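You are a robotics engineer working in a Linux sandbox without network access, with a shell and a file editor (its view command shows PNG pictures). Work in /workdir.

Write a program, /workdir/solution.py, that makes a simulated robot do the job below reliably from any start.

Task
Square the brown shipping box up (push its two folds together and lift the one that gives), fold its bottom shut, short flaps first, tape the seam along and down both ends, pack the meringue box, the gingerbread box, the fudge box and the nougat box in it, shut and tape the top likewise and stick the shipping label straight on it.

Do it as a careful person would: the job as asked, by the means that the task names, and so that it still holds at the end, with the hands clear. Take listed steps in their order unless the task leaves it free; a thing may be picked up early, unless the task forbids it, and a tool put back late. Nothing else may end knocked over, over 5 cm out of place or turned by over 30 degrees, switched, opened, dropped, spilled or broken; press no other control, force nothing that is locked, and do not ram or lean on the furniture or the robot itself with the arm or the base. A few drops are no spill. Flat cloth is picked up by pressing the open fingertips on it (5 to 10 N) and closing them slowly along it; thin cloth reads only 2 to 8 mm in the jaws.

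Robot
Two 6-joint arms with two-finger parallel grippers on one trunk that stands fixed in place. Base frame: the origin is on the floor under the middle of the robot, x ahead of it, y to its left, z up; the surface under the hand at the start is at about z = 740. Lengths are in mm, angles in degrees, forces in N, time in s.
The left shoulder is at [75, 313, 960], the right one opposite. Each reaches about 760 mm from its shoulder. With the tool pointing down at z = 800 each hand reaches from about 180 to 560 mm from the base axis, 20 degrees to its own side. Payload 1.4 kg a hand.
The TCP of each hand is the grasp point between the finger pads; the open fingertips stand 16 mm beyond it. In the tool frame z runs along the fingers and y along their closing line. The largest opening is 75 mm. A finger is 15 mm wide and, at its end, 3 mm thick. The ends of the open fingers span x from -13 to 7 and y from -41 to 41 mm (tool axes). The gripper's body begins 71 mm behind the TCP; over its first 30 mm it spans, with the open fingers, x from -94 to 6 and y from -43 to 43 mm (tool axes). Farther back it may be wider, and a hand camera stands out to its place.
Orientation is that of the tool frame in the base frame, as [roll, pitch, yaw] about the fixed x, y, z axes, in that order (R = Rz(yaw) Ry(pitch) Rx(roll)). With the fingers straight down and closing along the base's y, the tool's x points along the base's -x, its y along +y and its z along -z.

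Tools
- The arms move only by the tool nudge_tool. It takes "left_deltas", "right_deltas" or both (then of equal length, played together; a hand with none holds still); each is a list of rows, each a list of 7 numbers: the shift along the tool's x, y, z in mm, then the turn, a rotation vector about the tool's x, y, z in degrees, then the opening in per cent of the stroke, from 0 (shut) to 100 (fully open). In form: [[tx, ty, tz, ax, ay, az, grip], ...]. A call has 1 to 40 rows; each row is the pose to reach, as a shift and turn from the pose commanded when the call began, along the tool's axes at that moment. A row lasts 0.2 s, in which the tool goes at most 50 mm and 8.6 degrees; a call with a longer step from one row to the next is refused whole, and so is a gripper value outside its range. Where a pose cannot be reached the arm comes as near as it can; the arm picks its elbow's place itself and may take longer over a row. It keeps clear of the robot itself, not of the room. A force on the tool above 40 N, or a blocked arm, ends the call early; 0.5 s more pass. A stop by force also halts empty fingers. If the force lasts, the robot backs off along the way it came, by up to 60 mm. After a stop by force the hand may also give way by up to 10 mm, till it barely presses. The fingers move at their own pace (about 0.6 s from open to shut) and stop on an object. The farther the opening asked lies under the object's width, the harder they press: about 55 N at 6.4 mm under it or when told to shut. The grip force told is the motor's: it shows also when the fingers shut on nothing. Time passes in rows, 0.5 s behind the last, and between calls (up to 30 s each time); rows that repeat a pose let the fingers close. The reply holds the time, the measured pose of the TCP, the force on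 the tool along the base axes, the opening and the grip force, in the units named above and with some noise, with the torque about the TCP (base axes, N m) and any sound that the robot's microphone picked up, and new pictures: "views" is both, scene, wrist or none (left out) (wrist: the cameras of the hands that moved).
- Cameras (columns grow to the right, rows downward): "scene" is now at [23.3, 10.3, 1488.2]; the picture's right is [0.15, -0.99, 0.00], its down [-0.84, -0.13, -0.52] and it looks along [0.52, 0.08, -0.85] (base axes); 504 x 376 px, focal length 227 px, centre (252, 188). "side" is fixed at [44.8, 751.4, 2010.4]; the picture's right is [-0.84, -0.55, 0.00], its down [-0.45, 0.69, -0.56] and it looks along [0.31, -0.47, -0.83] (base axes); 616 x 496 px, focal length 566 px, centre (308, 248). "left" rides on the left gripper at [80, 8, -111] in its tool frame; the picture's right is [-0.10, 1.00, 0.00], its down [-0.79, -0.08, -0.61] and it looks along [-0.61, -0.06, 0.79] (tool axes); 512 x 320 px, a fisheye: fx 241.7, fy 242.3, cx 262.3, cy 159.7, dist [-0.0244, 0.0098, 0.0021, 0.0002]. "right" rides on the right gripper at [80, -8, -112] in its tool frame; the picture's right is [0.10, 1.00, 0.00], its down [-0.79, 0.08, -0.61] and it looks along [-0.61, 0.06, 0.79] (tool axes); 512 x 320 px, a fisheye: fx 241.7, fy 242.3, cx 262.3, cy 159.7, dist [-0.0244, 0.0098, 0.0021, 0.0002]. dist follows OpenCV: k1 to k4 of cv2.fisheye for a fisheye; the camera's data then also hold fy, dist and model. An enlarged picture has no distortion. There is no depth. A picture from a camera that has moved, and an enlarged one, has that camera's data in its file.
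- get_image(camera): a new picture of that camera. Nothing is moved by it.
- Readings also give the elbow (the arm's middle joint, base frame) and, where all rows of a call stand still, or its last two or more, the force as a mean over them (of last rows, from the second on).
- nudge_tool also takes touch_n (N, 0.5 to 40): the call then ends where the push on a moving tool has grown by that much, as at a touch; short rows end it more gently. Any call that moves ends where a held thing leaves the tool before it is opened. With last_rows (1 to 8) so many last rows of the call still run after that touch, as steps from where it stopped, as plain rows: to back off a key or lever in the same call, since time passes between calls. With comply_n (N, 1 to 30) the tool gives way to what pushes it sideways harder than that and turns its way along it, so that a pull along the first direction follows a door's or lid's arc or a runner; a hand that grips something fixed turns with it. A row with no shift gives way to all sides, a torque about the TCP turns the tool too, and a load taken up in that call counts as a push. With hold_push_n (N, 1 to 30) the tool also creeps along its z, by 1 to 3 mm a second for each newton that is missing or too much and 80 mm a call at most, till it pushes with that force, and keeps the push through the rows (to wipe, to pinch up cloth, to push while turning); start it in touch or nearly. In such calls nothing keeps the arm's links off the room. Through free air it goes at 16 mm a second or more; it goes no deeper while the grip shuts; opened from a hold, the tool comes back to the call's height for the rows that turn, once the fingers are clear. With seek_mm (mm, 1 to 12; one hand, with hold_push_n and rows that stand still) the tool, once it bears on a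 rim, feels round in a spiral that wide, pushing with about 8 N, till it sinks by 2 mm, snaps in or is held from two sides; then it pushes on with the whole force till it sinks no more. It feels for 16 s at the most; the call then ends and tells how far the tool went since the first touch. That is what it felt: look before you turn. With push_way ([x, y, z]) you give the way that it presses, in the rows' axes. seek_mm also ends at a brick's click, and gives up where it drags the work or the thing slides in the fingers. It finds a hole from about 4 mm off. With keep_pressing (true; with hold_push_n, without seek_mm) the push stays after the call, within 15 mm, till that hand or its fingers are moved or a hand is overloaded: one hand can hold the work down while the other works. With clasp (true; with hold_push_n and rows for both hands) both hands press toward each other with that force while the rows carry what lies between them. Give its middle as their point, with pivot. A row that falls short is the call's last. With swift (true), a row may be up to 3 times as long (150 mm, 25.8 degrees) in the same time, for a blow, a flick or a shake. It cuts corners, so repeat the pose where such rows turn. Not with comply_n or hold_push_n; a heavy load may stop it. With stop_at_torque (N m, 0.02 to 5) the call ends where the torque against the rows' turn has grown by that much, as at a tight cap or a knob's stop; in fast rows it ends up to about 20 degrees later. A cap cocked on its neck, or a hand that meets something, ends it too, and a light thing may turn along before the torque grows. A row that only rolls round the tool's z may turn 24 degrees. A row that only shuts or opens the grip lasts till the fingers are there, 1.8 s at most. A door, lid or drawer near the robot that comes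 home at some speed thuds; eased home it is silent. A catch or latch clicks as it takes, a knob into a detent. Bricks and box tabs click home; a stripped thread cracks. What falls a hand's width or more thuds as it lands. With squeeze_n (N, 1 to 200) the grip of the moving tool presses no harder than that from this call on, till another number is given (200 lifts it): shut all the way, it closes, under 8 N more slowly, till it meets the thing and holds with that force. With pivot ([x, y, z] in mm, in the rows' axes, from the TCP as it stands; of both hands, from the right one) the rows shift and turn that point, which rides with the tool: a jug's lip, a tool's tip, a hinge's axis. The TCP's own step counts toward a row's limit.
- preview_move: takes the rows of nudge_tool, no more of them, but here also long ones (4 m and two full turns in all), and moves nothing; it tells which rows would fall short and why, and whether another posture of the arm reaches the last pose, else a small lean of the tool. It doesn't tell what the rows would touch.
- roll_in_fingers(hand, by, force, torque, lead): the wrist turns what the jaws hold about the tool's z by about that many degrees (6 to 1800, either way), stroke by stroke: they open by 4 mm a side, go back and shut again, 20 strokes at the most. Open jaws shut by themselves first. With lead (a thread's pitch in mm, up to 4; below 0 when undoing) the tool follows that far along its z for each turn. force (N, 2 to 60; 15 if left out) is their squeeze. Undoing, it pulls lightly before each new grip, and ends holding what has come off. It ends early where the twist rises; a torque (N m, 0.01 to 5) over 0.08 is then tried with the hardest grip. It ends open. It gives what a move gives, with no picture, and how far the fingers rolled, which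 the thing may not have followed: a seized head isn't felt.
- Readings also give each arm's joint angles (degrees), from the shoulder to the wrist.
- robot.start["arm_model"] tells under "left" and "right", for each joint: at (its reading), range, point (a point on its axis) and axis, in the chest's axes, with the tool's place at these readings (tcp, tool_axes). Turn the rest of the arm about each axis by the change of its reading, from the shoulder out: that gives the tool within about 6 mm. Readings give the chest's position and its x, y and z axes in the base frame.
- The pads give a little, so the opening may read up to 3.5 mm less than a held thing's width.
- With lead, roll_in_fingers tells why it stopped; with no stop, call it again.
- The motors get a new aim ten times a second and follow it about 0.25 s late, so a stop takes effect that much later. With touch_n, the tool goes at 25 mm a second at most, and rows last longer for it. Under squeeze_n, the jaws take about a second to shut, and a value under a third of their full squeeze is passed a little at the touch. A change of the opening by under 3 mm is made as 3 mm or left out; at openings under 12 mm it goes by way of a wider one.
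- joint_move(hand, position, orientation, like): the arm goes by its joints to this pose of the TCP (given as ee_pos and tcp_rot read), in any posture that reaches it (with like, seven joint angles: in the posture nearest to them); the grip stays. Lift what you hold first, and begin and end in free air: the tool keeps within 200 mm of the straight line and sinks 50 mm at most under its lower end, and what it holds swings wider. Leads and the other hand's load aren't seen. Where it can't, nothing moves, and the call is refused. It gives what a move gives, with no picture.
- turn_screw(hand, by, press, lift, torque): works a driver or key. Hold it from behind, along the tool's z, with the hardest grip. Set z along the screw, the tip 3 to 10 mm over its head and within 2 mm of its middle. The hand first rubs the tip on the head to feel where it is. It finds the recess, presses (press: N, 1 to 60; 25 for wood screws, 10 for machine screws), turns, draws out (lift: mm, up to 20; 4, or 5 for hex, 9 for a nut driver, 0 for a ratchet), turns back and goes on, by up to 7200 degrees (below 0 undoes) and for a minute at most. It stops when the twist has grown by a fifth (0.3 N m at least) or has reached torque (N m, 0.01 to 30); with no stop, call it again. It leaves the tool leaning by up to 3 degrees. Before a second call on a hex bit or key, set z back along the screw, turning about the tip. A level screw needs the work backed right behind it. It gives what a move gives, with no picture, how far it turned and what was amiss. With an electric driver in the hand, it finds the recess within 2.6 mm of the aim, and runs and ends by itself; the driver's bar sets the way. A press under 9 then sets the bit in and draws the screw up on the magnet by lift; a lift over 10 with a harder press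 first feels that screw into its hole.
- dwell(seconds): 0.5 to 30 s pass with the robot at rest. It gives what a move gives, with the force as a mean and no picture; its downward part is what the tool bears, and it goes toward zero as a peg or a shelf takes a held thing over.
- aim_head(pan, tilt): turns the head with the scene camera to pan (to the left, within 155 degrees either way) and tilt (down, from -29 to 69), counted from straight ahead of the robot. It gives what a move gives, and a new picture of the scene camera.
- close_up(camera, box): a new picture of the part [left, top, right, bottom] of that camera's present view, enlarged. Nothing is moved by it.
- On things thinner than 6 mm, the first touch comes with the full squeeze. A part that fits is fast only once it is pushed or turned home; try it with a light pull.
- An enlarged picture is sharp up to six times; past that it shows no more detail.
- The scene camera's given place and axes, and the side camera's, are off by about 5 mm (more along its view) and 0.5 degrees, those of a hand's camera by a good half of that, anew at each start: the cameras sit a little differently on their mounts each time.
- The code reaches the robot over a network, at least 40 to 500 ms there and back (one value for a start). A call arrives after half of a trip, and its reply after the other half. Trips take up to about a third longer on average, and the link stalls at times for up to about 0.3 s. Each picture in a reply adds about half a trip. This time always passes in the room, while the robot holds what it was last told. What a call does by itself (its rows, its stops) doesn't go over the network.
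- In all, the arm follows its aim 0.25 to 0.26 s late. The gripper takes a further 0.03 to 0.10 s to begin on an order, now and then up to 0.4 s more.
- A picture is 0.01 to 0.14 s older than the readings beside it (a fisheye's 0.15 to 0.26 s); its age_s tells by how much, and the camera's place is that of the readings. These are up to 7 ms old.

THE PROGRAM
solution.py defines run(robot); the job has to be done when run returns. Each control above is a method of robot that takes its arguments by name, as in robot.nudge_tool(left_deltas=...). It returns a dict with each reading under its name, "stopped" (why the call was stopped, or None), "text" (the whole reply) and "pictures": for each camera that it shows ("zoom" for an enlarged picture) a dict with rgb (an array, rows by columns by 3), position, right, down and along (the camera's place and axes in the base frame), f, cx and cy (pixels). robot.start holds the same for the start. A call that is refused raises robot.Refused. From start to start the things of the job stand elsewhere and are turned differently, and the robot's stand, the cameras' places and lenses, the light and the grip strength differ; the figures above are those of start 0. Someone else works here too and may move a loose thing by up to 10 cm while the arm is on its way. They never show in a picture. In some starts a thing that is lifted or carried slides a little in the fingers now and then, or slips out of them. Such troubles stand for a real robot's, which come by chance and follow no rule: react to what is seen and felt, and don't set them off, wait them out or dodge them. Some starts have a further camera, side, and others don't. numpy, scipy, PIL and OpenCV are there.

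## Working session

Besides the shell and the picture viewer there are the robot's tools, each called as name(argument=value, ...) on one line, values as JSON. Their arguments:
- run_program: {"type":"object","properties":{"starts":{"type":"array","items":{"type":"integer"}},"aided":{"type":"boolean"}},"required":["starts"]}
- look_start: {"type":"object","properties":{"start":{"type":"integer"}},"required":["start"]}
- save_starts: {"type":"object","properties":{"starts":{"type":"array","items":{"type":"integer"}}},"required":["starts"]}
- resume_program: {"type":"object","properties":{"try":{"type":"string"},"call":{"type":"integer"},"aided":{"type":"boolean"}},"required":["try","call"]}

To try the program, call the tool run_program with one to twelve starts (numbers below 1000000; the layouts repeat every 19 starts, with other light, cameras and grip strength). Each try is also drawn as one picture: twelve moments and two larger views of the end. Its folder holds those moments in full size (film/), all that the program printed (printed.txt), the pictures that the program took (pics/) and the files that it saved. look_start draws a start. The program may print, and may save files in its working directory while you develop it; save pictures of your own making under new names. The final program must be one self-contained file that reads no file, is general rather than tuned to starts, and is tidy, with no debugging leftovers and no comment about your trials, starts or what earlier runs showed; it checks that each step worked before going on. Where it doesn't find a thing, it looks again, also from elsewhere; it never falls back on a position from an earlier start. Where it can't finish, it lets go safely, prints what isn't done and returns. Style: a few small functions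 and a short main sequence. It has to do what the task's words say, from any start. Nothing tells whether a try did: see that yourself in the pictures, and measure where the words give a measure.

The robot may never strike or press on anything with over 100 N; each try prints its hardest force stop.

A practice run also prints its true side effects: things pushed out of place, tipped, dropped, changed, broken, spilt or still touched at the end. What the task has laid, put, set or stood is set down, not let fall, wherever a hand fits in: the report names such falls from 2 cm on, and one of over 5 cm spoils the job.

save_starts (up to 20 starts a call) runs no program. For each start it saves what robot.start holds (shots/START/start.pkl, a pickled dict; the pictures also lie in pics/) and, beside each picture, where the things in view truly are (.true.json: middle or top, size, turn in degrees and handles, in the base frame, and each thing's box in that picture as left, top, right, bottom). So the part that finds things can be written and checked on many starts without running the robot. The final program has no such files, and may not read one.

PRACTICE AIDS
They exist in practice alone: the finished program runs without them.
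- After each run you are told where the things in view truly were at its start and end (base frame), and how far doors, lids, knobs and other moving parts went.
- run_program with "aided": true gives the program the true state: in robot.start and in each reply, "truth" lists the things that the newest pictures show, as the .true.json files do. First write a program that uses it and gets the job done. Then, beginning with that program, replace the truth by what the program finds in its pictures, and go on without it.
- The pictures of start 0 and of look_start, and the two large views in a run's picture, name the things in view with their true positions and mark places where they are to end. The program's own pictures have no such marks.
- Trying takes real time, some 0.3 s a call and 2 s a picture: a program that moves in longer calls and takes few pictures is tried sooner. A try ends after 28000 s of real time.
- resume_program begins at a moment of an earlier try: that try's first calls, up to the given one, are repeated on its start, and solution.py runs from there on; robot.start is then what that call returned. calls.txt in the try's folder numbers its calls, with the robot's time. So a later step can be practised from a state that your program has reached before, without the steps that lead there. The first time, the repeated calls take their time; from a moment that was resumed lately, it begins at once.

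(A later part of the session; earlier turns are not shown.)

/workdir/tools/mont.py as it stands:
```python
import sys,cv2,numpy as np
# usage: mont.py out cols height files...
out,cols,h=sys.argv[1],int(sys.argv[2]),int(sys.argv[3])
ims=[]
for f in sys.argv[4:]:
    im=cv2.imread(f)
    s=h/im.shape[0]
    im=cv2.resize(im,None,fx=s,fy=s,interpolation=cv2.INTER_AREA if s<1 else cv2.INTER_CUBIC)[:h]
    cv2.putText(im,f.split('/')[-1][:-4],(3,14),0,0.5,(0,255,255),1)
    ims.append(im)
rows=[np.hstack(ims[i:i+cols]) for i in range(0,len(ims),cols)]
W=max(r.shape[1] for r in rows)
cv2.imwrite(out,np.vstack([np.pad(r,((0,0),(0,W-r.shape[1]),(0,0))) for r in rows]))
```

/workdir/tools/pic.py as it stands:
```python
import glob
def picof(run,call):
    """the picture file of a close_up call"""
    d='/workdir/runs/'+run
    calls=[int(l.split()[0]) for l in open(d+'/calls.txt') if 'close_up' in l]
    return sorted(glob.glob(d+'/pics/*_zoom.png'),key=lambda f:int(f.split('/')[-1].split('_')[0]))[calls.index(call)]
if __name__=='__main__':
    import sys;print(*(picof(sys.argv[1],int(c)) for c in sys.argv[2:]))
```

```bash
cd /workdir; sed -n '/def around/,/def move/p' src/c_robot.py; cat src/j_pack.py
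```

```text
    def around(self, *but):
        """The blocks round the things on the table."""
        return [b for name, blocks in self.rooms.items() if name not in but for b in blocks]

    def note(self, reply):
        self.last = reply
        self.sounds += "".join(line for line in reply["text"].splitlines() if "heard" in line)
        for side, arm in self.arms.items():
            arm.read = np.array(reply[side + "_joint angles"])[JOINTS]
        return reply

    def pose(self, side):
        return self.arms[side].pose(self.arms[side].read)

    def goal(self, side):
        return self.arms[side].pose(self.arms[side].goal)

    def opening(self, side):
        return self.last[side + "_opening"]

    def anchor(self, side):
        """Tell the arm to stay where it is, so that its command is known; close to the robot's body that has to wait."""
        arm = self.arms[side]
        arm.lead, arm.bias, arm.push, arm.borne, arm.adrift = np.zeros(6), np.zeros(6), FREE, 0, False
        arm.told = arm.goal = arm.read
        T = arm.chain(arm.told)[0]
        angles = Rotation.from_matrix(T[:3, :3]).as_euler("xyz", degrees=True)
        try:
            self.note(self.robot.joint_move(hand=side, position=T[:3, 3].tolist(), orientation=angles.tolist()))
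        except self.robot.Refused:
            log("anchor refused")
            arm.adrift = True

    def take_up(self):
        """Tell the arms bit by bit to bear what they now hold: a sudden change would pass for a blocked arm."""
        arms = {side: arm for side, arm in self.arms.items() if abs(arm.weight - arm.borne) > 0.1}
        for share in (0.5, 1) if arms else ():
            for arm in arms.values():
                arm.borne += share * (arm.weight - arm.borne)
            self.play({side: np.linspace(arm.told, arm.command(arm.goal), 6)[1:] for side, arm in arms.items()})

    def play(self, commands, **options):
        """Send equally long lists of joint commands as rows, split where a step is too long."""
        rows = {side: [] for side in commands}
        for step in zip(*commands.values()):
            ends = {side: ((rows[side] or [self.arms[side].told])[-1], q) for side, q in zip(commands, step)}
            size = max(np.max(np.array(apart(*map(self.arms[side].pose, pair))) / (46, 7.8))
                       for side, pair in ends.items())
            for side, (a, b) in ends.items():
                rows[side] += list(np.linspace(a, b, int(size) + 2)[1:])
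        for first in range(0, len(rows[side]), 40):
            deltas = {}
            for side in rows:
                arm, part = self.arms[side], rows[side][first:first + 40]
                base = inv(arm.chain(arm.told)[0])
                deltas[side + "_deltas"] = [[*D[:3, 3].tolist(), *rotvec(D).tolist(), arm.grip]
                                            for D in (base @ arm.chain(q)[0] for q in part)]
                arm.told = part[-1]
            reply = self.note(self.robot.nudge_tool(**deltas, **options))
            if reply["stopped"] or "short" in reply["text"]:
                log("STOP", reply["stopped"], [line for line in reply["text"].splitlines() if "short" in line], [(self.arms[h].goal, self.arms[h].told - self.arms[h].read, reply[h + "_force"]) for h in rows])
                for side in rows:
                    self.arms[side].margin += 4 * (self.arms[side].leeway(self.arms[side].read) < 30)
                    self.anchor(side)
                raise Miss(reply["stopped"] or "an arm can't get there")

    def move(self, paths, speed=150, push=None):

# ---------------------------------------------------------------- packing

# Each hand packs two things side by side in the half of the box that is farther from it.
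BERTHS = (("left", 38), ("left", -38), ("right", 38), ("right", -38))
FLOOR = 2 * CARD - LID                                # the height of the box's floor in its seat


def take_sweet(rig, name, side):
    """Pick a sweet box up by its long sides, with the hand slanting along it."""
    (length, width, height), _ = SWEETS[name]

    def grasp(pitch, lean=0, end=0):
        return turn(Z, end) @ hand((length / 2 - 34, 0, max(height - 19, 12 + abs(lean) / 5)), 0, pitch, lean=lean)

    def trouble(way):
        poses = [shift(z=z) @ rig.places[name] @ grasp(*way) for z in (0, 30, 60, 90)]
        return rig.trouble(side, poses, rig.around(name), width + 24) + abs(way[1]) / 3

    way = easiest([(pitch, lean, end) for pitch in (57, 63, 51, 70, 45, 78, 39, 86)
                   for lean in (0, 10, -10, 20, -20) for end in (0, 180)], trouble)
    rig.grip({side: width + 24})
    rig.travel({side: shift(z=90) @ rig.places[name] @ grasp(*way)})
    T = confirm(rig, name, side) @ grasp(*way)
    rig.move({side: shift(z=32) @ T}, 100)
    rig.settle(side)
    rig.move({side: T}, 50)
    rig.settle(side)
    rig.grip({side: 0}, squeeze=22)
    rig.rest()
    dev(rig, "grip %.1f" % rig.opening(side))
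    check(-6 < rig.opening(side) - width < 6 + abs(way[1]) / 3, f"the fingers missed the {name}")
    rig.arms[side].hold(name, grasp(way[0]), [(x, 0, height / 2, 30) for x in (-28, 0, 28)])
    del rig.rooms[name]
    rig.taken = T
    rig.move({side: shift(z=90) @ T}, 100)


def put_back(rig, name, side):
    """Set a held sweet box down where it was taken, to take it anew."""
    rig.travel({side: shift(z=90) @ rig.taken})
    rig.move({side: shift(z=25) @ rig.taken}, 100)
    rig.settle(side)
    rig.move({side: rig.taken}, 25)
    rig.grip({side: rig.opening(side) + 24})
    rig.arms[side].hold()
    rig.move({side: shift(z=90) @ rig.taken}, 100)
    rig.park()


def stow(rig, name, seat, side, row):
    """Set a held sweet box down in its berth; the slanting hand only just fits in."""
    (length, width, _), _ = SWEETS[name]
    base, arm = seat @ turn(Z, -90 * WAYS[side]), rig.arms[side]
    pitch = np.clip(-np.degrees(np.arcsin(arm.grasp[2, 2])), 53, 63)
    ends = at(hand((0, 0, 0), 0, pitch) @ inv(arm.grasp), [(-length / 2, 0, 0), (length / 2, 0, 0)])

    def pose(height, back=0, slant=0):
        tip = (68 - 1.1 * (pitch - 57) - back, row, height + 3 - ends[:, 2].min())
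        T = base @ hand(tip, 0, pitch, lean=8 * np.sign(row))
        return turn(np.cross(T[:3, 3] - arm.pivots[0], Z) * (1, 1, 0) / 450, slant, T[:3, 3]) @ T

    slant = easiest((0, 5, 10, 15, 20), lambda slant: arm.strain(pose(BRIM + 20, 20, slant)))
    way = [pose(BRIM + 20, 20, slant), pose(BRIM - 45, 4, slant / 3), pose(BRIM - 110), pose(FLOOR + 12)]
    rig.travel({side: way[0]})
    confirm(rig, BOX)
    for T in way:
        rig.move({side: T}, 60)
        rig.settle(side)
        dev(rig, "in")
    rig.move({side: pose(FLOOR - 2)}, 25)
    rig.rest()
    high = rig.pose(side)[2, 3] - pose(FLOOR)[2, 3]
    dev(rig, "down! %.1f" % high)
    landed = abs(rig.opening(side) - width) < 8 and high < 15
    if landed:
        rig.grip({side: width + 9})
        arm.hold()
    rig.move({side: way[2::-1]}, 80)
    check(landed, f"the {name} didn't get down to the box's floor")


def pack(rig, name):
    for side in HANDS:
        if rig.arms[side].thing == name:
            put_back(rig, name, side)
    seat, _ = bring_box(rig, FOLDING, SHUT, OPEN)
    y = find(rig, name)[1, 3]
    berth = max(rig.berths, key=lambda berth: WAYS[berth[0]] * y)
    take_sweet(rig, name, berth[0])
    stow(rig, name, seat, *berth)
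    rig.berths.remove(berth)
    rig.park()
```

```bash
cd /workdir; cat src/d_a_things.py src/d_b_box.py
```

```text
# ---------------------------------------------------------------- finding things

# A shape has edges, blocks that fill it, patches of colour, and the height of its frame when it lies about.
Shape = namedtuple("Shape", "lines solids patches level")
# Tints as they differ from the table's.
RED, GREEN, YELLOW, BLUE = (0.55, 0.05, -0.55), (-0.26, -0.1, -0.6), (0.17, -0.42, -0.35), (-0.26, 0.32, -0.55)
WHITE, DARK = (-0.13, 0.18, 0.35), (-0.14, 0.19, -0.95)

GRID = np.stack(np.meshgrid(np.arange(130, 850, 2.0), np.arange(-800, 800, 2.0), TABLE), -1)[:, :, 0]

BOX, GUN, LABEL = "shipping box", "tape gun", "shipping label"
SWEETS = {"meringue box": ((100, 50, 42), RED), "gingerbread box": ((105, 48, 34), GREEN),
          "fudge box": ((75, 45, 30), YELLOW), "nougat box": ((80, 40, 28), BLUE)}
# The gun's frame lies in the middle of its handle: x toward the roller, z up as it lies on the table.
ROLL, ROLLER = np.array([121.0, 24, 0]), np.array([229.0, -34, 0])


def oblong(x, y, z=0):
    return outline(np.array([(x, y, z), (-x, y, z), (-x, -y, z), (x, -y, z)], float))


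def ring(middle, radius, count=24):
    return outline(np.array([middle + radius * level(360 * i / count) for i in range(count)]))


def sweet_shape(size, colour):
    """A coloured box with a white label; its frame lies under its middle."""
    x, y, z = np.multiply(size, (0.5, 0.5, 1))
    solid = [block(np.eye(4), (-x, -y, 0), (x, y, z))]
    return Shape(block_edges(solid), solid, [(colour, oblong(x - 2, y - 2, z)), (WHITE, oblong(x - 12, y - 11, z))], 0)


def gun_shape():
    handle = [block(np.eye(4), (-64, -11, -16), (64, 11, 16))]
    drums = [block(frame(middle) @ turn(Z, angle), (-0.9 * radius, -0.37 * radius, -24), (0.9 * radius, 0.37 * radius, 24))
             for middle, radius in ((ROLL, 54), (ROLLER, 12)) for angle in (0, 45, 90, 135)]
    plate, top = [block(np.eye(4), (150, -36, -29), (225, 0, 20))], ROLL + 24 * Z
    lines = block_edges(handle) + ring(top, 54) + ring(top, 38) + ring(ROLL - 24 * Z, 54) + ring(ROLLER + 25 * Z, 12, 8)
    patches = [(RED, oblong(55, 4, 16)), (RED, ring(top, 28)), (YELLOW, ring(top, 46))]
    return Shape(lines, handle + drums + plate, patches, 29)


def label_shape():
    """The label on its feeder; its frame has x toward its top, away from the end that overhangs."""
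    rim = [(np.array([-20, y, 0]), np.array([70, y, 0])) for y in (-48, 48)] + [(np.array([66, -40, 0]), np.array([66, 40, 0]))]
    return Shape(oblong(57, 38), [block(np.eye(4), (-34, -59, -75), (86, 59, -0.5))],
                 [(WHITE, oblong(51, 33)), (DARK, rim)], 75)


SHAPES = {LABEL: label_shape(), GUN: gun_shape(), **{name: sweet_shape(*sweet) for name, sweet in SWEETS.items()}}


def table_tint(picture):
    return np.nanmedian(tints(picture, GRID[100:-100:5, 60:260:5]), (0, 1))


def spot(picture, shape):
    """The three level poses at which a shape's patches best match a picture's colours, with how well (0 to 1)."""
    usual, layers = table_tint(picture), []
    for colour, lines in shape.patches:
        points = dotted(lines, 4)[0]
        off = (tints(picture, GRID + (shape.level + points[0, 2]) * Z) - usual - colour) / (0.15, 0.15, 0.45)
        layers.append((np.pad(np.nan_to_num(np.exp(-(off ** 2).sum(2) / 2)), 110).astype(np.float32), points))
    rows, columns = GRID.shape[:2]
    scores = np.ones((48, rows, columns), np.float32)
    for i, score in enumerate(scores):
        for likeness, points in layers:
            cells = np.rint(at(turn(Z, 7.5 * i), points[::2]) / 2).astype(int) + 110
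            score *= sum(likeness[v:v + rows, u:u + columns] for u, v, _ in cells) / len(cells)
    found = []
    for _ in range(3):
        i, v, u = np.unravel_index(scores.argmax(), scores.shape)
        found.append((frame(GRID[v, u] + shape.level * Z) @ turn(Z, 7.5 * i), scores[i, v, u] ** (1 / len(layers))))
        scores[:, max(v - 20, 0):v + 20, max(u - 20, 0):u + 20] = 0
    return found


def middle(T, shape):
    """The middle of a shape and a radius that takes it in."""
    ends = at(T, np.reshape(shape.lines, (-1, 3)))
    low, high = ends.min(0), ends.max(0)
    return (low + high) / 2, np.linalg.norm(high - low) / 2


def survey(rig):
    return [rig.look((450, y, TABLE), 290) for y in (380, -400, 0)]


def pick_out(rig, name, pictures):
    """Note where these pictures show a thing best; False if none shows it."""
    shape, things, sightings = SHAPES[name], rig.around(name), [(0.27, None)]
    for picture in pictures:
        edges, others = Edges(picture), things + rig.blocks() * int(picture["position"][0] < 100)
        for guess, match in spot(picture, shape):
            if match > max(score for score, _ in sightings) and not hidden(picture, at(guess, [20 * Z]), things)[0]:
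                T, fit = locate(edges, shape.lines, guess, (8, 8, 0, 0, 0, 8), shape.solids, others)
                sightings.append((match * fit * (fit > 0.6), T))
    score, T = max(sightings, key=lambda sighting: sighting[0])
    if T is not None:
        log("found", name, T[:3, 3], round(heading(T[:3, 0]), 1), round(score, 2))
        rig.remember(name, T, shape)
    return T is not None


def find(rig, name):
    """Look for a thing round its last place and then all over the table, from the head and from the parked hands."""
    point, radius = middle(rig.places.get(name, shift(400, 0, TABLE)), SHAPES[name])
    check(any(pick_out(rig, name, [rig.look(point, radius + 100, side)]) for side in (None, HANDS[int(point[1] < 0)]))
          or pick_out(rig, name, survey(rig))
          or pick_out(rig, name, [rig.look((450, 440 * way, TABLE), 290, side) for side, way in WAYS.items()]),
          f"the {name} is nowhere to be seen")
    return rig.places[name]


def confirm(rig, name, side=None):
    """With the hands on their way, check from the head or from a hand that a thing is still there; returns how it shows."""
    place, shape = rig.places[name], rig.shapes[name]
    point, radius = middle(place, shape)
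    rig.rest()
    edges, others = Edges(rig.look(point, radius + 30, side)), [] if side else rig.blocks()
    (N, near), (T, far) = (locate(edges, shape.lines, place, (mm, mm, 0, 0, 0, mm / 2), shape.solids, others) for mm in (5, 40))
    log("confirm", name, (inv(place) @ N)[:2, 3], round(near, 2), (inv(place) @ T)[:2, 3], round(far, 2))
    check(near > max(0.22 if name == BOX else 0.42, 0.8 * far), f"the {name} isn't where it was")
    return N

# ---------------------------------------------------------------- the box

# The box's frame: x along the seam, y across it, z out of the end that is worked on.
LONG, SHORT, DEEP, FLAP, CARD = 110.0, 80.0, 50.5, 80.5, 4.0
LID = DEEP + CARD / 2                                 # how far a shut end lies from the middle


def walls(skew=90):
    """The frames of front, right, back and left wall (y inward), with their half widths."""
    lean = SHORT * np.array([cos(skew), sin(skew), 0])
    return [(frame(-lean), LONG), (shift(LONG) @ turn(Z, skew), SHORT),
            (frame(lean) @ turn(Z, 180), LONG), (shift(-LONG) @ turn(Z, 180 + skew), SHORT)]


def flap_frame(wall, fold, end=1, skew=90):
    """The frame at a flap's crease: z toward its free edge, y out of its inner face."""
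    W, _ = walls(skew)[wall]
    return W @ turn(Y, 90 - 90 * end) @ shift(0, -CARD / 2, DEEP - CARD * (wall % 2)) @ turn(X, -fold)


def flap_block(wall, fold, end=1, skew=90):
    half = walls()[wall][1] - CARD
    return block(flap_frame(wall, fold, end, skew), (-half, -CARD / 2, 0), (half, CARD / 2, FLAP))


def box_blocks(near=(0,) * 4, far=(0,) * 4, skew=90):
    """The box's panels, with the flaps of its two ends folded by these angles."""
    panels = [block(W, (-half, -CARD, -DEEP + CARD * (i % 2)), (half, 0, DEEP - CARD * (i % 2)))
              for i, (W, half) in enumerate(walls(skew))]
    return panels + [flap_block(i, folds[i], end, skew) for end, folds in ((1, near), (-1, far)) for i in range(4)]


# A bench frame lies on the table under the lying box: x away from the robot, y toward the left fold.
# A seat is a level frame at the standing box's middle: y along the seam, x away from the robot.
FOLD, SLOT, BRIM = LONG + SHORT, LONG - SHORT, DEEP + FLAP
STANDING = aim((0, 0, 0), Z, -Y)
FOLDING, TAPING = (405, 15), (442, 67)                # distance and turn of the box for each kind of work
# How the four flaps of an end may stand.
OPEN, TUCKED, HALF, CREASED, SHUT = (0,) * 4, (0, 81, 0, 81), (0, 86, 48, 86), (44, 88, 52, 88), (90,) * 4
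LOPSIDED = (0, 81, 0, 0), (0, 0, 0, 81)


def box_shape(T, level, upper=OPEN, lower=OPEN, skew=90):
    """The box as a shape; its patches are the panels that have the colour of card, which its floor hasn't."""
    solids = placed(T, box_blocks(upper, lower, skew))
    return Shape(block_edges(solids), solids, solids[:8] if lower == SHUT else solids, level)


def lying(skew):
    return box_shape(aim((0, SHORT * (1 - cos(skew)), CARD + SHORT * sin(skew)), -X, -Y), 0, skew=skew)


def standing(upper, lower, skew=90):
    return box_shape(STANDING, LID if lower == SHUT else BRIM, upper, lower, skew)


def silhouette(picture, blocks):
    """Where blocks show in a picture, at a quarter of its size."""
    mask = np.zeros(np.array(picture["rgb"].shape[:2]) // 4, np.float32)
    for T, half in blocks:
        corners = np.clip(project(picture, at(T, CORNERS * half)), -5000, 5000) - 1.5
        cv2.fillConvexPoly(mask, cv2.convexHull(corners.astype(np.int32)), 1, shift=2)
    return mask


def floor(picture):
    """A block that covers what shows in front of the table's edge."""
    light = tints(picture, GRID[150:-150:5, :106])[..., 2]
    steps = np.flatnonzero(np.nanmedian(light[:, 6:] - light[:, :-6], 0) > 0.15)
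    return block(np.eye(4), (100, -900, TABLE - 1), (GRID[0, max(steps, default=25) + 3, 0], 900, TABLE))


def card_map(rig, picture):
    """At a quarter of a picture's size: 1 where it shows card, -1 where it doesn't, 0 where that can't be told."""
    seen = 1 - silhouette(picture, rig.blocks() + [floor(rig.camera)])
    light = np.log(cv2.resize(picture["rgb"], seen.shape[::-1], interpolation=cv2.INTER_AREA) + np.float32(1))
    table = table_tint(rig.camera)
    warmth, shade = light[..., 0] - light[..., 2] - table[0] + table[1], np.maximum(table[2] - light.mean(2) - 0.35, 0)
    return np.float32(np.clip((warmth + 0.22 * shade - 0.08) / 0.025, -1, 1) * (warmth < 0.3) * seen)


def cover_card(picture, card, shape, T):
    """Slide a shape over the table to where it covers most card and least else; returns that amount and its pose."""
    for reach in (45, 10):
        mask, middle = silhouette(picture, placed(T, shape.patches)), T[:3, 3]
        _, cover, _, step = cv2.minMaxLoc(cv2.matchTemplate(np.pad(card, reach), mask, cv2.TM_CCORR))
        pixels = (project(picture, middle + np.array([X, Y])) - project(picture, middle)).T
        T = shift(*np.linalg.solve(pixels, 4 * (np.array(step) - reach))) @ T
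    return cover, T


def search(rig, shapes):
    """Look for the box near its last place, then all over the table.

    Returns the key of the shape that it has, its pose and the edges of the picture that shows it.
    """
    place = rig.places.get(BOX, shift(400, 0, TABLE))
    for radius, turns in ((215, 2), (420, 8), (215, 1)):
        picture = rig.look((*place[:2, 3], TABLE + 70), radius)
        edges, card, found = Edges(picture), card_map(rig, picture), []
        for key, shape in shapes.items():
            last = shift(z=TABLE + shape.level - place[2, 3]) @ place
            covers = (cover_card(picture, card, shape, last @ turn(Z, 8 * i)) for i in range(-turns, turns + 1))
            T = max(covers, key=lambda cover: cover[0])[1]
            T, fit = max((locate(edges, shape.lines, guess, (12, 12, 0, 0, 0, 10), shape.solids, rig.blocks())
                          for guess in [T] + [last] * int(apart(T, last)[0] > 12)), key=lambda found: found[1])
            covered = card * silhouette(picture, placed(T, shape.patches))
            found.append((covered.sum(), covered.sum() / (np.abs(covered).sum() + 1), fit, key, T))
        most = max(1, *(cover for cover, *_ in found))
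        _, pure, fit, key, T = max(found, key=lambda f: f[0] / most + f[2])
        log("search", key, T[:3, 3], round(heading(T[:3, 0]), 1), round(fit, 2), round(pure, 2), " ".join("%s:%.2f" % (f[3], f[0] / most + f[2]) for f in sorted(found, key=lambda f: -f[0] / most - f[2])[:3]))
        if radius < 300 and fit > 0.28 and pure > 0.3 and np.linalg.norm((T - place)[:2, 3]) < 70:
            return key, T, edges
        place = T
    raise Miss("the box can't be made out")


def find_lying(rig, skews):
    """The bench frame of the lying box, and which of these angles its walls make."""
    skew, bench, _ = search(rig, {skew: lying(skew) for skew in skews})
    return rig.remember(BOX, bench, lying(skew)), skew


def flap_angle(rig, edges, seat, wall, upper, lower):
    """How far one of the upper flaps is folded."""
    def seen(angle):
        solids = placed(seat @ STANDING, box_blocks(upper[:wall] + (angle,) + upper[wall + 1:], lower))
        lines, blocks = block_edges(solids[4 + wall:5 + wall]), solids + rig.blocks()
        likely = 1 - abs(angle - upper[wall]) / 90
        return likely * shown(edges, lines[4:], blocks) * (0.3 + shown(edges, lines[0:3:2], blocks))

    return max((angle for angle in range(-12, 94, 3) if abs(angle - upper[wall]) < 46), key=seen)


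def find_box(rig, lower, *uppers):
    """The seat of the standing box whose upper flaps stand about as in one of these ways, and their true angles."""
    upper, guess, edges = search(rig, {upper: standing(upper, lower) for upper in uppers})
    loose = {SHUT: (), HALF: (0, 2), CREASED: (0, 2)}.get(upper, range(4))
    upper = tuple(flap_angle(rig, edges, guess, wall, upper, lower) if wall in loose else upper[wall] for wall in range(4))
    shapes = [standing(upper, lower, skew) for skew in (90, 86, 94, 98)]
    seat, fit, shape = max(((*locate(edges, shape.lines, guess, (6, 6, 0, 0, 0, 5), shape.solids, rig.blocks()), shape)
                            for shape in shapes), key=lambda found: found[1])
    log("flaps", upper, seat[:3, 3], round(heading(seat[:3, 0]), 1), round(fit, 2))
    return rig.remember(BOX, seat, shape, [box_room(upper)]), upper


def box_room(upper=OPEN):
    top = DEEP + CARD + FLAP * cos(min(upper))
    return block(np.eye(4), (-SHORT - CARD, -LONG - CARD, -BRIM), (SHORT + CARD, LONG + CARD, top))


def station(rig, x, yaw, height):
    """The seat at this distance, turn and height that leaves the box room to turn among the other things."""
    def crowded(y):
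        return max(25 - clearance(np.array([(422, y, TABLE + 20, 150)]), rig.around(BOX)), 0)

    return shift(x, easiest((-5, 5, -15, 15, -25, 25, -35, 35, -45), crowded), TABLE + height) @ turn(Z, yaw)
```

```bash
cd /workdir; for s in 50 51; do echo "## $s"; grep -E "found (nougat)" runs/113_start$s/log.txt | head -5; awk '/== 13 pack/{p=1} p' runs/113_start$s/log.txt | head -14 | cut -c1-220; done; echo; echo "## 47"; grep -E "found (shipping)" runs/113_start47/log.txt | head;  awk '/== 18 stick/{p=1} p' runs/113_start47/log.txt | head -14 | cut -c1-220
```

```text
## 50
found nougat box [562.  316.4 740. ] -59.4 0.61
found nougat box [561.3 315.6 740. ] -60.8 0.59
found nougat box [561.1 315.4 740. ] 118.8 0.59
found nougat box [561.6 316.  740. ] -60.5 0.58
found nougat box [561.4 315.7 740. ] 119.1 0.59
== 13 pack call 843 t=1589 23:27 cpu 103
search (0, 0, 0, 0) [416.8  -4.  792.5] 16.6 0.49 0.86 (0, 0, 0, 0):1.49
flaps (0, 0, 0, 0) [416.6  -3.7 792.5] 16.8 0.51
easiest 0 -5 0.0
found nougat box [561.3 315.6 740. ] -60.8 0.59
easiest 9 [57, -20, 180] 224.4
UNREACH 1  167 [ 47.5  80.2  13.3  60.8  64.7 -73.8]
MISS pack an arm can't get there
== None withdraw call 846 t=1594 23:27 cpu 106
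#847 miss! |  | in [411.0, -8.0, 748.0] 107.0 | tips [ 262.7  480.1 1001.3] [ 264.  -490.8 1002.3] | F [2 2 1] [ 6 -3  4]
search (0, 0, 0, 0) [416.5  -3.7 792.5] 16.6 0.5 0.87 (0, 0, 0, 0):1.50
flaps (0, 0, 0, 0) [416.6  -3.9 792.5] 16.6 0.5
easiest 0 -5 0.0
found nougat box [561.1 315.4 740. ] 118.8 0.59
## 51
found nougat box [568.2 320.3 740. ] -89.4 0.55
found nougat box [567.7 319.5 740. ] -88.8 0.5
found nougat box [567.7 319.4 740. ] -88.7 0.51
found nougat box [567.6 319.4 740. ] 91.0 0.51
found nougat box [567.9 319.4 740. ] 90.3 0.51
== 13 pack call 803 t=1529 23:26 cpu 91
search (0, 0, 0, 0) [414.8  -7.1 792.5] 15.2 0.44 0.82 (0, 0, 0, 0):1.44
flaps (0, 0, 0, 0) [414.3  -6.  792.5] 13.0 0.46
easiest 0 -5 0.0
found nougat box [567.7 319.5 740. ] -88.8 0.5
easiest 69 [39, -20, 180] 163.4
UNREACH 1  96 [ 49.3  83.7  12.9  32.1  70.8 -41.9]
MISS pack an arm can't get there
== None withdraw call 806 t=1534 23:26 cpu 94
#807 miss! |  | in [403.0, -9.0, 748.0] 104.0 | tips [267.9 469.7 997.3] [ 280.7 -480.9 1001.6] | F [1 1 1] [ 5 -2  2]
search (0, 0, 0, 0) [414.8  -6.8 792.5] 15.3 0.44 0.82 (0, 0, 0, 0):1.44
flaps (0, 0, 0, 0) [414.8  -5.9 792.5] 13.1 0.45
easiest 0 -5 0.0
found nougat box [567.7 319.4 740. ] -88.7 0.51

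## 47
found shipping label [649.8 379.8 815. ] -152.4 0.89
found shipping label [649.9 379.3 815. ] -152.4 0.88
found shipping label [650.  379.4 815. ] -152.0 0.89
found shipping label [649.7 379.3 815. ] -152.1 0.88
found shipping label [649.9 379.3 815. ] -152.2 0.88
found shipping label [650.  379.4 815. ] -152.1 0.89
found shipping label [649.8 379.3 815. ] -152.1 0.88
== 18 stick_label call 1197 t=2543 23:44 cpu 121
search (90, 90, 90, 90) [440.9 -10.8 792.5] 64.5 0.45 0.86 (90, 90, 90, 90):1.45
flaps (90, 90, 90, 90) [443.  -12.1 792.5] 63.7 0.47
label [-8.5  4.   0. ] 0.5 0.28
found shipping label [649.9 379.3 815. ] -152.4 0.88
easiest 9  350.5
UNREACH 1  283 [-22.8  89.6  13.  134.3  54.4  96.8]
MISS stick_label an arm can't get there
== None withdraw call 1201 t=2549 23:44 cpu 122
#1202 miss! |  | in [441.0, -16.0, 748.0] 154.0 | tips [261.4 483.5 998.6] [ 268.4 -474.4  995.4] | F [-2 -2 -1] [ 2  1 -4]
search (90, 90, 90, 90) [441.5 -10.9 792.5] 64.4 0.45 0.85 (90, 90, 90, 90):1.45
flaps (90, 90, 90, 90) [443.2 -12.1 792.5] 63.8 0.46
label [0.5 4.1 0. ] 0.2 0.28
found shipping label [650.  379.4 815. ] -152.0 0.89
```

```bash
cd /workdir; python3 tools/mont.py view/a.png 2 480 runs/113_start50/pics/000_side.png runs/113_start51/pics/000_scene.png runs/113_start47/pics/000_scene.png runs/113_start50/pics/000_scene.png 2>&1 | tail -1; ls runs/113_start47/pics | head -20; ls runs/113_start47 runs/113_start47/film
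```

```text
000_left.json
000_left.png
000_right.json
000_right.png
000_scene.json
000_scene.png
000_side.json
000_side.png
004_scene.json
004_scene.png
005_zoom.json
005_zoom.png
006_zoom.json
006_zoom.png
007_zoom.json
007_zoom.png
008_zoom.json
008_zoom.png
009_zoom.json
009_zoom.png
runs/113_start47:
calls.txt
ck
film
film.png
log.txt
pics
printed.txt
s
solution.py

runs/113_start47/film:
00_0s.png
01_60s.png
02_117s.png
03_233s.png
04_382s.png
05_613s.png
06_845s.png
07_1040s.png
08_1282s.png
09_1753s.png
10_2159s.png
11_2578s.png
```

```bash
cd /workdir; python3 tools/mont.py view/a.png 2 480 runs/113_start50/pics/007_zoom.png runs/113_start51/pics/007_zoom.png runs/113_start47/pics/007_zoom.png runs/113_start47/pics/000_side.png 2>&1 | tail -1
```

```text
(no output)
```

View /workdir/view/a.png

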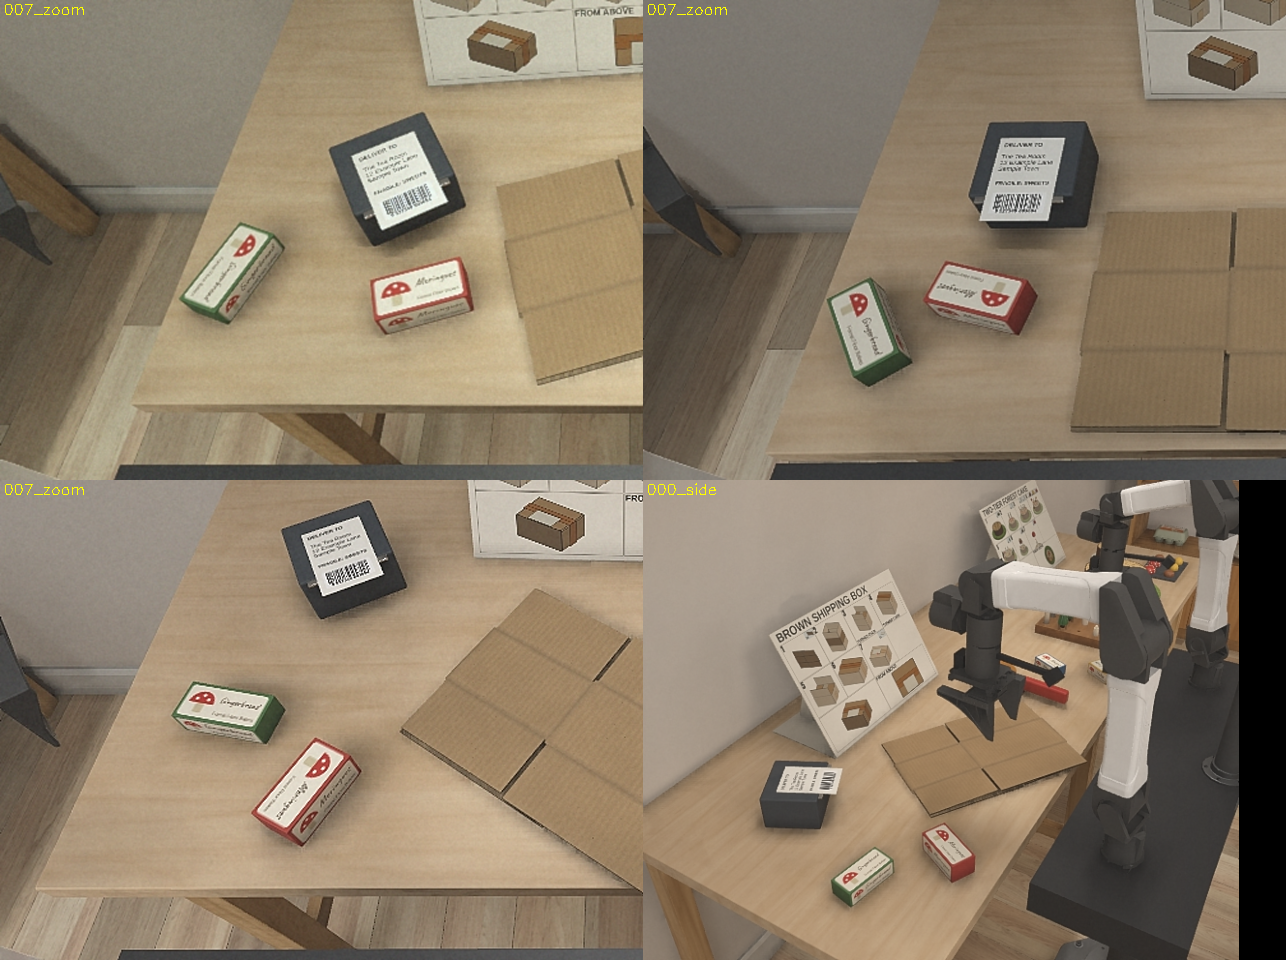

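```bash
cd /workdir; for d in runs/113_start* ; do echo $d $(grep -m1 "found shipping label" $d/log.txt) $(grep -m1 "found nougat" $d/log.txt); done; ls shots | tr '\n' ' '; ls tools; ls shots/$(ls shots | head -1) shots/$(ls shots | head -1)/pics
```

```text
runs/113_start38 found shipping label [512. 391.6 815. ] -19.3 0.75 found nougat box [ 434.1 -401.3 740. ] -150.6 0.59
runs/113_start40 found shipping label [447.2 360.2 815. ] -17.9 0.75 found nougat box [ 433.7 -421.8 740. ] -125.8 0.55
runs/113_start42 found shipping label [487.7 246.8 815. ] -0.1 0.81 found nougat box [ 388. -528. 740.] 173.5 0.61
runs/113_start43 found shipping label [545.3 228.2 815. ] -21.9 0.81 found nougat box [ 519.9 -461.4 740. ] -55.5 0.63
runs/113_start45 found shipping label [558.8 393.3 815. ] -8.2 0.79 found nougat box [ 453.2 -424.4 740. ] 165.6 0.64
runs/113_start47 found shipping label [649.8 379.8 815. ] -152.4 0.89 found nougat box [ 455.4 -366.4 740. ] 153.5 0.64
runs/113_start50 found shipping label [492.2 276. 815. ] -150.6 0.82 found nougat box [562. 316.4 740. ] -59.4 0.61
runs/113_start51 found shipping label [493. 298.6 815. ] -179.6 0.77 found nougat box [568.2 320.3 740. ] -89.4 0.55
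runs/113_start52 found shipping label [521.3 290.8 815. ] -17.1 0.8 found nougat box [ 555.7 -469.3 740. ] -87.6 0.62
runs/113_start53 found shipping label [537. 341.5 815. ] 0.3 0.79 found nougat box [ 551.9 -403.5 740. ] 132.5 0.64
runs/113_start54 found shipping label [483.4 260.3 815. ] -179.7 0.8 found nougat box [ 456.3 -480.8 740. ] 96.8 0.61
runs/113_start55 found shipping label [612.2 226.5 815. ] -13.1 0.78 found nougat box [ 397.8 -552.9 740. ] 110.7 0.6
0 1 10 11 12 13 14 15 16 17 18 2 3 4 5 6 7 8 9 cal1.py
cal2.py
cal3.py
cal4.py
cam.py
dev.py
dry.py
fake.py
fit.py
lay.py
mont.py
ov.py
pic.py
pick.py
sheet.py
sub.py
v.py
shots/0:
pics
start.pkl

shots/0/pics:
000_left.json
000_left.png
000_left.true.json
000_right.json
000_right.png
000_right.true.json
000_scene.json
000_scene.png
000_scene.true.json
000_side.json
000_side.png
000_side.true.json
```

```bash
cd /workdir; for s in 53; do echo "## $s"; awk '/== 10 pack/{p=1} p' runs/113_start$s/log.txt | head -70 | cut -c1-220; done; ls runs/113_start53/s | tail
```

```text
## 53
== 10 pack call 627 t=1167 23:21 cpu 76
search (0, 0, 0, 0) [418.   -6.9 792.5] 89.1 0.46 0.71 (0, 0, 0, 0):1.46
flaps (3, 0, 3, 0) [418.1  -6.6 792.5] 88.9 0.49
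easiest 0 -5 0.0
settle left 1 6 [-0.  -0.3 -0.8  0.6 -0.1  0.1] [-0.4 -0.8  0.5 -0.7 -0.8 -0.6]
#645 moved! | bw=92 fbf=90 ftf=3 lw=88 rbf=90 rw=88 | in [404.0, -3.0, 749.0] 105.0 | tips [324.3  -2.3 892. ] [ 268.5 -493.  1001.5] | F [ 2 -2  2] [ 3 -2  2]
search (0, 0, 0, 0) [408.4  -8.2 792.5] 16.7 0.47 0.76 (0, 0, 0, 0):1.47
flaps (0, 0, 0, 0) [409.8  -8.2 792.5] 16.2 0.46
easiest 0 -5 0.0
found meringue box [407.  477.6 740. ] -12.9 0.71
easiest 0 [57, 0, 0] 0.0
confirm meringue box [4.4 5.7] 0.76 [4.6 5.5] 0.77
easiest 0 0 0.0
confirm shipping box [-0.2 -0.8] 0.51 [ 0.1 -0.8] 0.51
settle left 2 7 [-0.1 -0.4 -0.8  0.5 -0.1 -0.2] [-0.5 -2.2  1.  -1.4 -1.  -0.7]
#691 down! 2.0 | bbf=90 bw=92 fbf=90 lbf=90 lw=88 rbf=90 | in [406.0, -4.0, 748.0] 104.0 | tips [467.1 -63.4 776. ] [ 267.1 -493.8 1001.5] | F [0 0 4] [ 1 -1  1]
== 11 pack call 694 t=1275 23:23 cpu 82
search (0, 0, 0, 0) [418.5  -8.7 792.5] 15.2 0.47 0.76 (0, 0, 0, 0):1.47
flaps (0, 0, 0, 0) [419.5  -6.7 792.5] 13.2 0.48
easiest 0 -5 0.0
found gingerbread box [444.5 310.4 740. ] 117.6 0.57
easiest 3 [57, 10, 180] 3.9
confirm gingerbread box [-0.1 -2.7] 0.64 [-0.1 -2.5] 0.64
settle left 1 25 [0.2 1.6 0.3 2.6 1.4 0.7] [ 0.1  4.6  1.6 -0.6  0.4 -0.9]
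MISS pack something is in the way of the left hand
== None withdraw call 702 t=1288 23:23 cpu 84
#703 miss! | bbf=90 bw=92 fbf=90 rbf=90 rw=88 | in [411.0, -3.0, 748.0] 104.0 | tips [473.2 294.3 803.9] [ 267.4 -494.1 1002. ] | F [-8  1 20] [ 0 -1  1]
search (0, 0, 0, 0) [418.1  -8.1 792.5] 16.2 0.48 0.76 (0, 0, 0, 0):1.48
flaps (0, 0, 0, 0) [419.8  -6.5 792.5] 13.1 0.48
easiest 0 -5 0.0
found gingerbread box [444.7 310.2 740. ] -62.6 0.57
easiest 2 [57, 10, 0] 4.0
confirm gingerbread box [2.7 2.6] 0.62 [2.8 2.6] 0.62
settle left 1 17 [ 0.5  2.9  0.5 -4.3  0.5 -0.6] [ 0.8  5.6  2.3 -7.9 -0.7 -1.9]
MISS pack something is in the way of the left hand
== None withdraw call 714 t=1312 23:23 cpu 88
#715 miss! | bbf=90 bw=92 fbf=90 rbf=90 rw=88 | in [411.0, -3.0, 748.0] 104.0 | tips [450.1 293.2 802.8] [ 267.4 -494.  1002. ] | F [-13   2  28] [ 2 -1  1]
search (0, 0, 0, 0) [418.2  -8.  792.5] 16.2 0.48 0.76 (0, 0, 0, 0):1.48
flaps (0, 0, 0, 0) [419.8  -6.5 792.5] 13.1 0.48
easiest 0 -5 0.0
found gingerbread box [444.6 310.3 740. ] 117.3 0.57
easiest 3 [57, 10, 180] 4.0
confirm gingerbread box [ 0.  -2.6] 0.64 [-0.1 -2.6] 0.64
settle left 1 17 [ 0.4  3.1  0.4 -4.   0.3 -0.6] [ 0.9  5.8  1.8 -7.6 -0.6 -1.9]
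MISS pack something is in the way of the left hand
== None withdraw call 726 t=1338 23:24 cpu 91
#727 miss! | bbf=90 bw=92 fbf=90 rbf=90 rw=88 | in [411.0, -3.0, 748.0] 104.0 | tips [449.2 295.5 803. ] [ 267.5 -494.5 1002.4] | F [-14   2  28] [ 1 -1  0]
STOP None ["left hand out of reach, approached as far as the arm can: row 1 (row 1: the arm can't take that pose from this posture; short by 0.0 mm and 3.0 degrees)"] [(array([ -7.4,  23.2, 122.6,  13.3,  62.6, -66.7]), 
MISS withdraw an arm can't get there
#730 miss! | bbf=90 bw=92 fbf=90 rbf=90 rw=88 | in [411.0, -3.0, 748.0] 104.0 | tips [446.3 296.1 805.7] [ 267.5 -494.5 1002.4] | F [-1 -1  1] [ 0 -1  0]
search (0, 0, 0, 0) [418.   -7.8 792.5] 16.3 0.48 0.76 (0, 0, 0, 0):1.48
flaps (0, 0, 0, 0) [419.8  -6.5 792.5] 13.0 0.49
easiest 0 -5 0.0
found gingerbread box [444.6 310.4 740. ] -62.6 0.57
easiest 2 [57, 10, 0] 3.9
confirm gingerbread box [-0.   2.5] 0.63 [0.1 2.4] 0.63
settle left 1 16 [ 0.3  2.9  0.2 -3.8  0.6 -0.6] [ 0.8  5.6  1.4 -7.5  1.8 -1.8]
MISS pack something is in the way of the left hand
== None withdraw call 741 t=1366 23:24 cpu 94
#742 miss! | bbf=90 bw=92 fbf=90 rbf=90 rw=88 | in [411.0, -3.0, 748.0] 104.0 | tips [448.4 293.8 801.9] [ 267.5 -494.5 1002.4] | F [-17   3  27] [ 0 -2  0]
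STOP None ["left hand out of reach, approached as far as the arm can: row 1 (row 1: the arm can't take that pose from this posture; short by 0.0 mm and 3.0 degrees)"] [(array([ -7.4,  23.1, 122.6,  13.3,  62.6, -66.7]), 
MISS withdraw an arm can't get there
#745 miss! | bbf=90 bw=92 fbf=90 rbf=90 rw=88 | in [411.0, -3.0, 748.0] 104.0 | tips [445.8 293.4 804.4] [ 267.5 -494.4 1002.9] | F [-1  0  0] [ 1 -1  1]
search (0, 0, 0, 0) [418.9  -8.1 792.5] 15.9 0.48 0.77 (0, 0, 0, 0):1.48
flaps (0, 0, 0, 0) [419.8  -6.7 792.5] 13.1 0.49
easiest 0 -5 0.0
found gingerbread box [444.7 310.2 740. ] 117.0 0.57
easiest 3 [57, 10, 180] 4.0
confirm gingerbread box [ 0.1 -2.7] 0.63 [-0.3 -2.6] 0.64
settle left 1 15 [ 0.2  2.8 -0.2 -3.5  0.6 -0.5] [ 0.6  5.5  1.3 -7.1  1.5 -1.7]
0703.png
0715.png
0727.png
0730.png
0742.png
0745.png
0757.png
0760.png
0772.png
0775.png
```

```bash
cd /workdir; python3 tools/mont.py view/a.png 2 440 runs/113_start53/pics/007_zoom.png runs/113_start53/s/0703.png runs/113_start53/s/0715.png $(python3 tools/pic.py 113_start53 699) 2>&1 | tail -1; sed -n '694,705p' runs/113_start53/calls.txt
```

```text
694 1274.9 s nudge_tool
695 1275.0 s close_up
696 1277.1 s close_up
697 1279.0 s nudge_tool
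698 1284.2 s nudge_tool
699 1285.3 s dwell
700 1285.4 s close_up
701 1287.1 s nudge_tool
702 1288.0 s nudge_tool
703 1288.1 s close_up
704 1289.5 s nudge_tool
705 1294.5 s nudge_toolTraceback (most recent call last):
  File "/workdir/tools/pic.py", line 8, in <module>
    import sys;print(*(picof(sys.argv[1],int(c)) for c in sys.argv[2:]))
               ~~~~~^^^^^^^^^^^^^^^^^^^^^^^^^^^^^^^^^^^^^^^^^^^^^^^^^^^^
  File "/workdir/tools/pic.py", line 8, in <genexpr>
    import sys;print(*(picof(sys.argv[1],int(c)) for c in sys.argv[2:]))
                       ~~~~~^^^^^^^^^^^^^^^^^^^^
  File "/workdir/tools/pic.py", line 6, in picof
    return sorted(glob.glob(d+'/pics/*_zoom.png'),key=lambda f:int(f.split('/')[-1].split('_')[0]))[calls.index(call)]
                                                                                                    ~~~~~~~~~~~^^^^^^
ValueError: 699 is not in list
```

View /workdir/view/a.png

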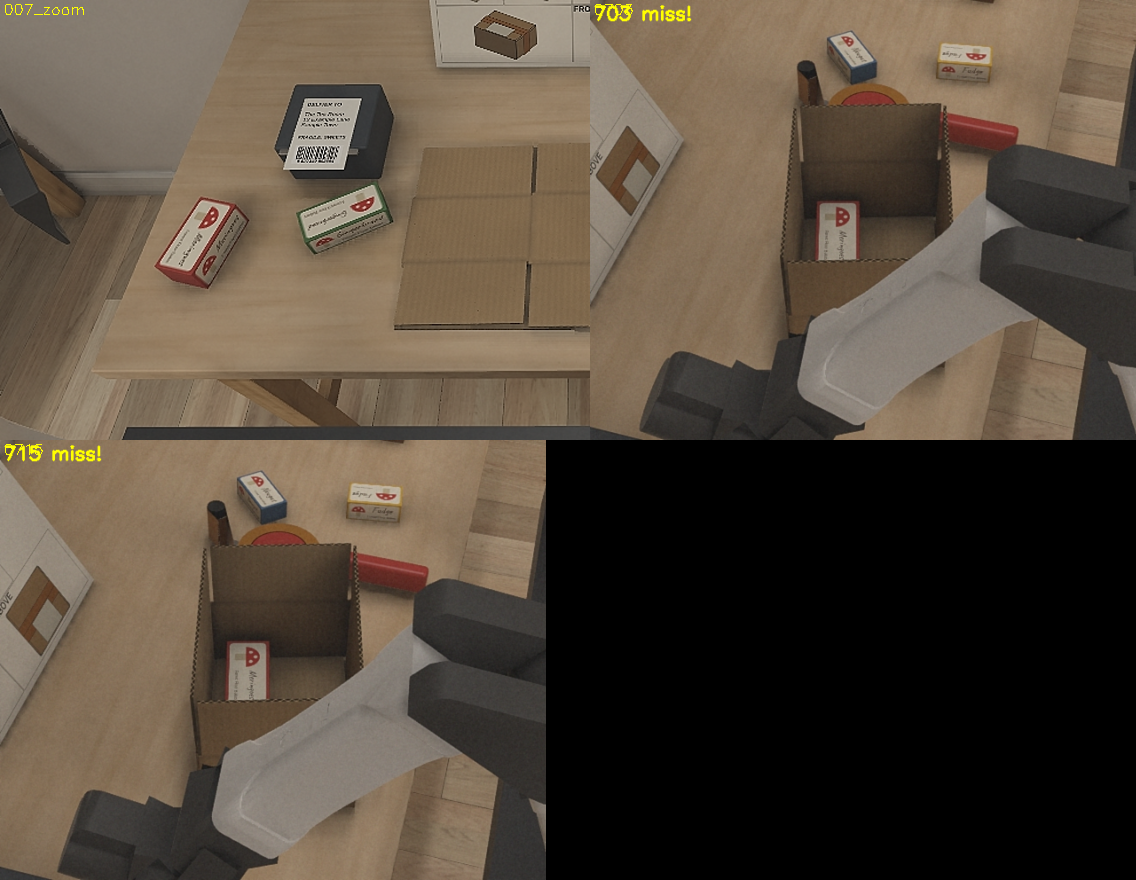

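```bash
cd /workdir; for s in 55; do echo "## $s"; awk '/== 7 tape/{p=1} p' runs/113_start$s/log.txt | head -40 | cut -c1-420; done; ls runs/113_start55/s | tr '\n' ' '; sed -n '362,392p' runs/113_start55/calls.txt
```

```text
## 55
== 7 tape call 322 t=809 23:15 cpu 57
search (44, 88, 52, 88) [443.3 -17.9 871. ] 66.7 0.52 0.82 (44, 88, 52, 88):1.52 (90, 90, 90, 90):1.37
flaps (45, 88, 54, 88) [442.7 -18.1 871. ] 67.1 0.58
easiest 2 -15 1.8
found tape gun [ 492.2 -308.5  769. ] -7.8 0.56
easiest 0  0.0
confirm tape gun [ 5.4 -5.6] 0.7 [ 5.1 -5.2] 0.71
see gun right [ 1.7 -5.3 -6.6] [ 0.  -0.7  3. ] 0.79
see gun right [-8.7  2.8 -1.4] [ 0.   0.7 -1.5] 0.81
settle left 1 7 [0.3 0.1 0.6 0.4 0.2 0.3] [-0.1  0.8 -0.7 -0.5  0.7 -1.3]
STOP stopped in row 2 (left hand): the arm was blocked; the commanded pose is now the measured one [] [(array([ 33.8, -22.6, 141.7, -33.2,  35.1, -90. ]), array([  0.3,  -1.4,  -0.8, -13.8,   0.8,  -6.5]), [0.2, 0.5, -1.5])]
MISS tape stopped in row 2 (left hand): the arm was blocked; the commanded pose is now the measured one
== None withdraw call 368 t=903 23:16 cpu 61
#369 miss! | bbf=53 bw=92 fbf=44 lbf=88 lw=88 rbf=89 rw=88 | in [438.0, -17.0, 916.0] -23.0 | tips [ 315.7   -9.  1077.9] [ 344.5  -58.4 1129.2] | F [0 1 0] [0 1 0]
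STOP stopped in row 5 (left hand): the arm was blocked; the commanded pose is now the measured one [] [(array([ 33.9, -22.2, 141.7, -27.9,  34.9, -87.6]), array([  0. ,  -1.6,  -1.7, -11.4,  -0.2,  -6.1]), [-0.5, 0.0, 0.3])]
MISS withdraw stopped in row 5 (left hand): the arm was blocked; the commanded pose is now the measured one
#373 miss! | bbf=57 bw=92 fbf=44 lbf=88 lw=88 rbf=89 rw=88 | in [435.0, -29.0, 916.0] -26.0 | tips [ 315.6   -5.6 1057.9] [ 344.5  -58.3 1129.5] | F [1 1 1] [ 0 -1  0]
STOP stopped in row 5 (left hand): the arm was blocked; the commanded pose is now the measured one [] [(array([ 33.9, -21.4, 142.4, -20.2,  35. , -83.4]), array([  0.2,  -1.8,  -2.1, -10.3,  -1.8,  -4.5]), [-1.2, 0.7, -0.2])]
MISS withdraw stopped in row 5 (left hand): the arm was blocked; the commanded pose is now the measured one
#378 miss! | bbf=59 bw=92 fbf=44 lbf=88 lw=88 rbf=89 rw=88 | in [426.0, -47.0, 916.0] -30.0 | tips [ 313.2   -0.8 1035.7] [ 344.5  -58.3 1129.3] | F [-1  0 -1] [1 0 0]
search (44, 88, 52, 88) [432.  -49.6 871. ] 59.5 0.48 0.81 (44, 88, 52, 88):1.48 (90, 90, 90, 90):1.33
flaps (48, 88, 54, 88) [429.6 -47.9 871. ] 60.3 0.52
easiest 2 -15 1.8
  #387 heard: thud, thud, thud, thud
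route left 8 (0, 32) 98.67238506572403 -16.70504779044404
settle left 1 9 [-0.1  0.2 -0.6  3.1 -0.1 -0.2] [ 0.4  2.4  1.8  6.4  2.  -3.7]
MISS tape something is in the way of the left hand
== None withdraw call 389 t=954 23:17 cpu 64
#390 miss! | bbf=53 bw=92 fbf=44 lbf=88 lw=88 rbf=89 rw=88 | in [426.0, -47.0, 916.0] -30.0 | tips [ 343.9   -2.7 1002. ] [ 263.8 -473.5  996.8] | F [0 0 2] [-3  4 -4]
search (44, 88, 52, 88) [431.5 -48.5 871. ] 59.6 0.49 0.81 (44, 88, 52, 88):1.49 (90, 90, 90, 90):1.34
flaps (48, 88, 54, 88) [430.1 -48.  871. ] 60.2 0.52
easiest 2 -15 1.8
route left 8 (0, 32) 98.67238506572403 -16.70526525664647
settle left 1 9 [-0.1 -0.4 -0.5  3.5 -0.1 -0.2] [-0.4  1.5  2.   6.8  1.6 -3.7]
MISS tape something is in the way of the left hand
== None withdraw call 396 t=977 23:17 cpu 66
#397 miss! | bbf=53 bw=92 fbf=44 lbf=88 lw=88 rbf=89 rw=88 | in [426.0, -47.0, 916.0] -30.0 | tips [ 345.   -4. 1001.] [ 264.4 -474.7  997.7] | F [ 0 -1  2] [-2  3 -2]
search (44, 88, 52, 88) [431.9 -48.9 871. ] 59.8 0.49 0.82 (44, 88, 52, 88):1.49 (90, 90, 90, 90):1.34
flaps (48, 88, 54, 88) [430.3 -48.  871. ] 60.2 0.52
easiest 2 -15 1.8
0092.png 0135.png 0173.png 0194.png 0200.png 0230.png 0264.png 0302.png 0309.png 0316.png 0369.png 0373.png 0378.png 0390.png 0397.png 0404.png 0411.png 0418.png 0423.png 0428.png 0433.png 0438.png 0443.png 0448.png 362 893.2 s nudge_tool
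363 895.2 s nudge_tool
364 896.8 s nudge_tool
365 898.2 s nudge_tool
366 899.5 s nudge_tool
367 901.5 s nudge_tool
368 902.8 s joint_move
369 903.2 s close_up
370 905.5 s nudge_tool
371 908.0 s nudge_tool
372 909.3 s joint_move
373 909.8 s close_up
374 911.9 s nudge_tool
375 913.8 s nudge_tool
376 916.3 s nudge_tool
377 917.5 s joint_move
378 918.0 s close_up
379 920.0 s nudge_tool
380 921.9 s nudge_tool
381 924.0 s nudge_tool
382 926.5 s nudge_tool
383 931.5 s nudge_tool
384 934.2 s nudge_tool
385 938.8 s nudge_tool
386 939.3 s close_up
387 944.3 s nudge_tool
388 951.8 s nudge_tool
389 953.5 s nudge_tool
390 954.0 s close_up
391 957.0 s nudge_tool
392 963.9 s nudge_tool
```

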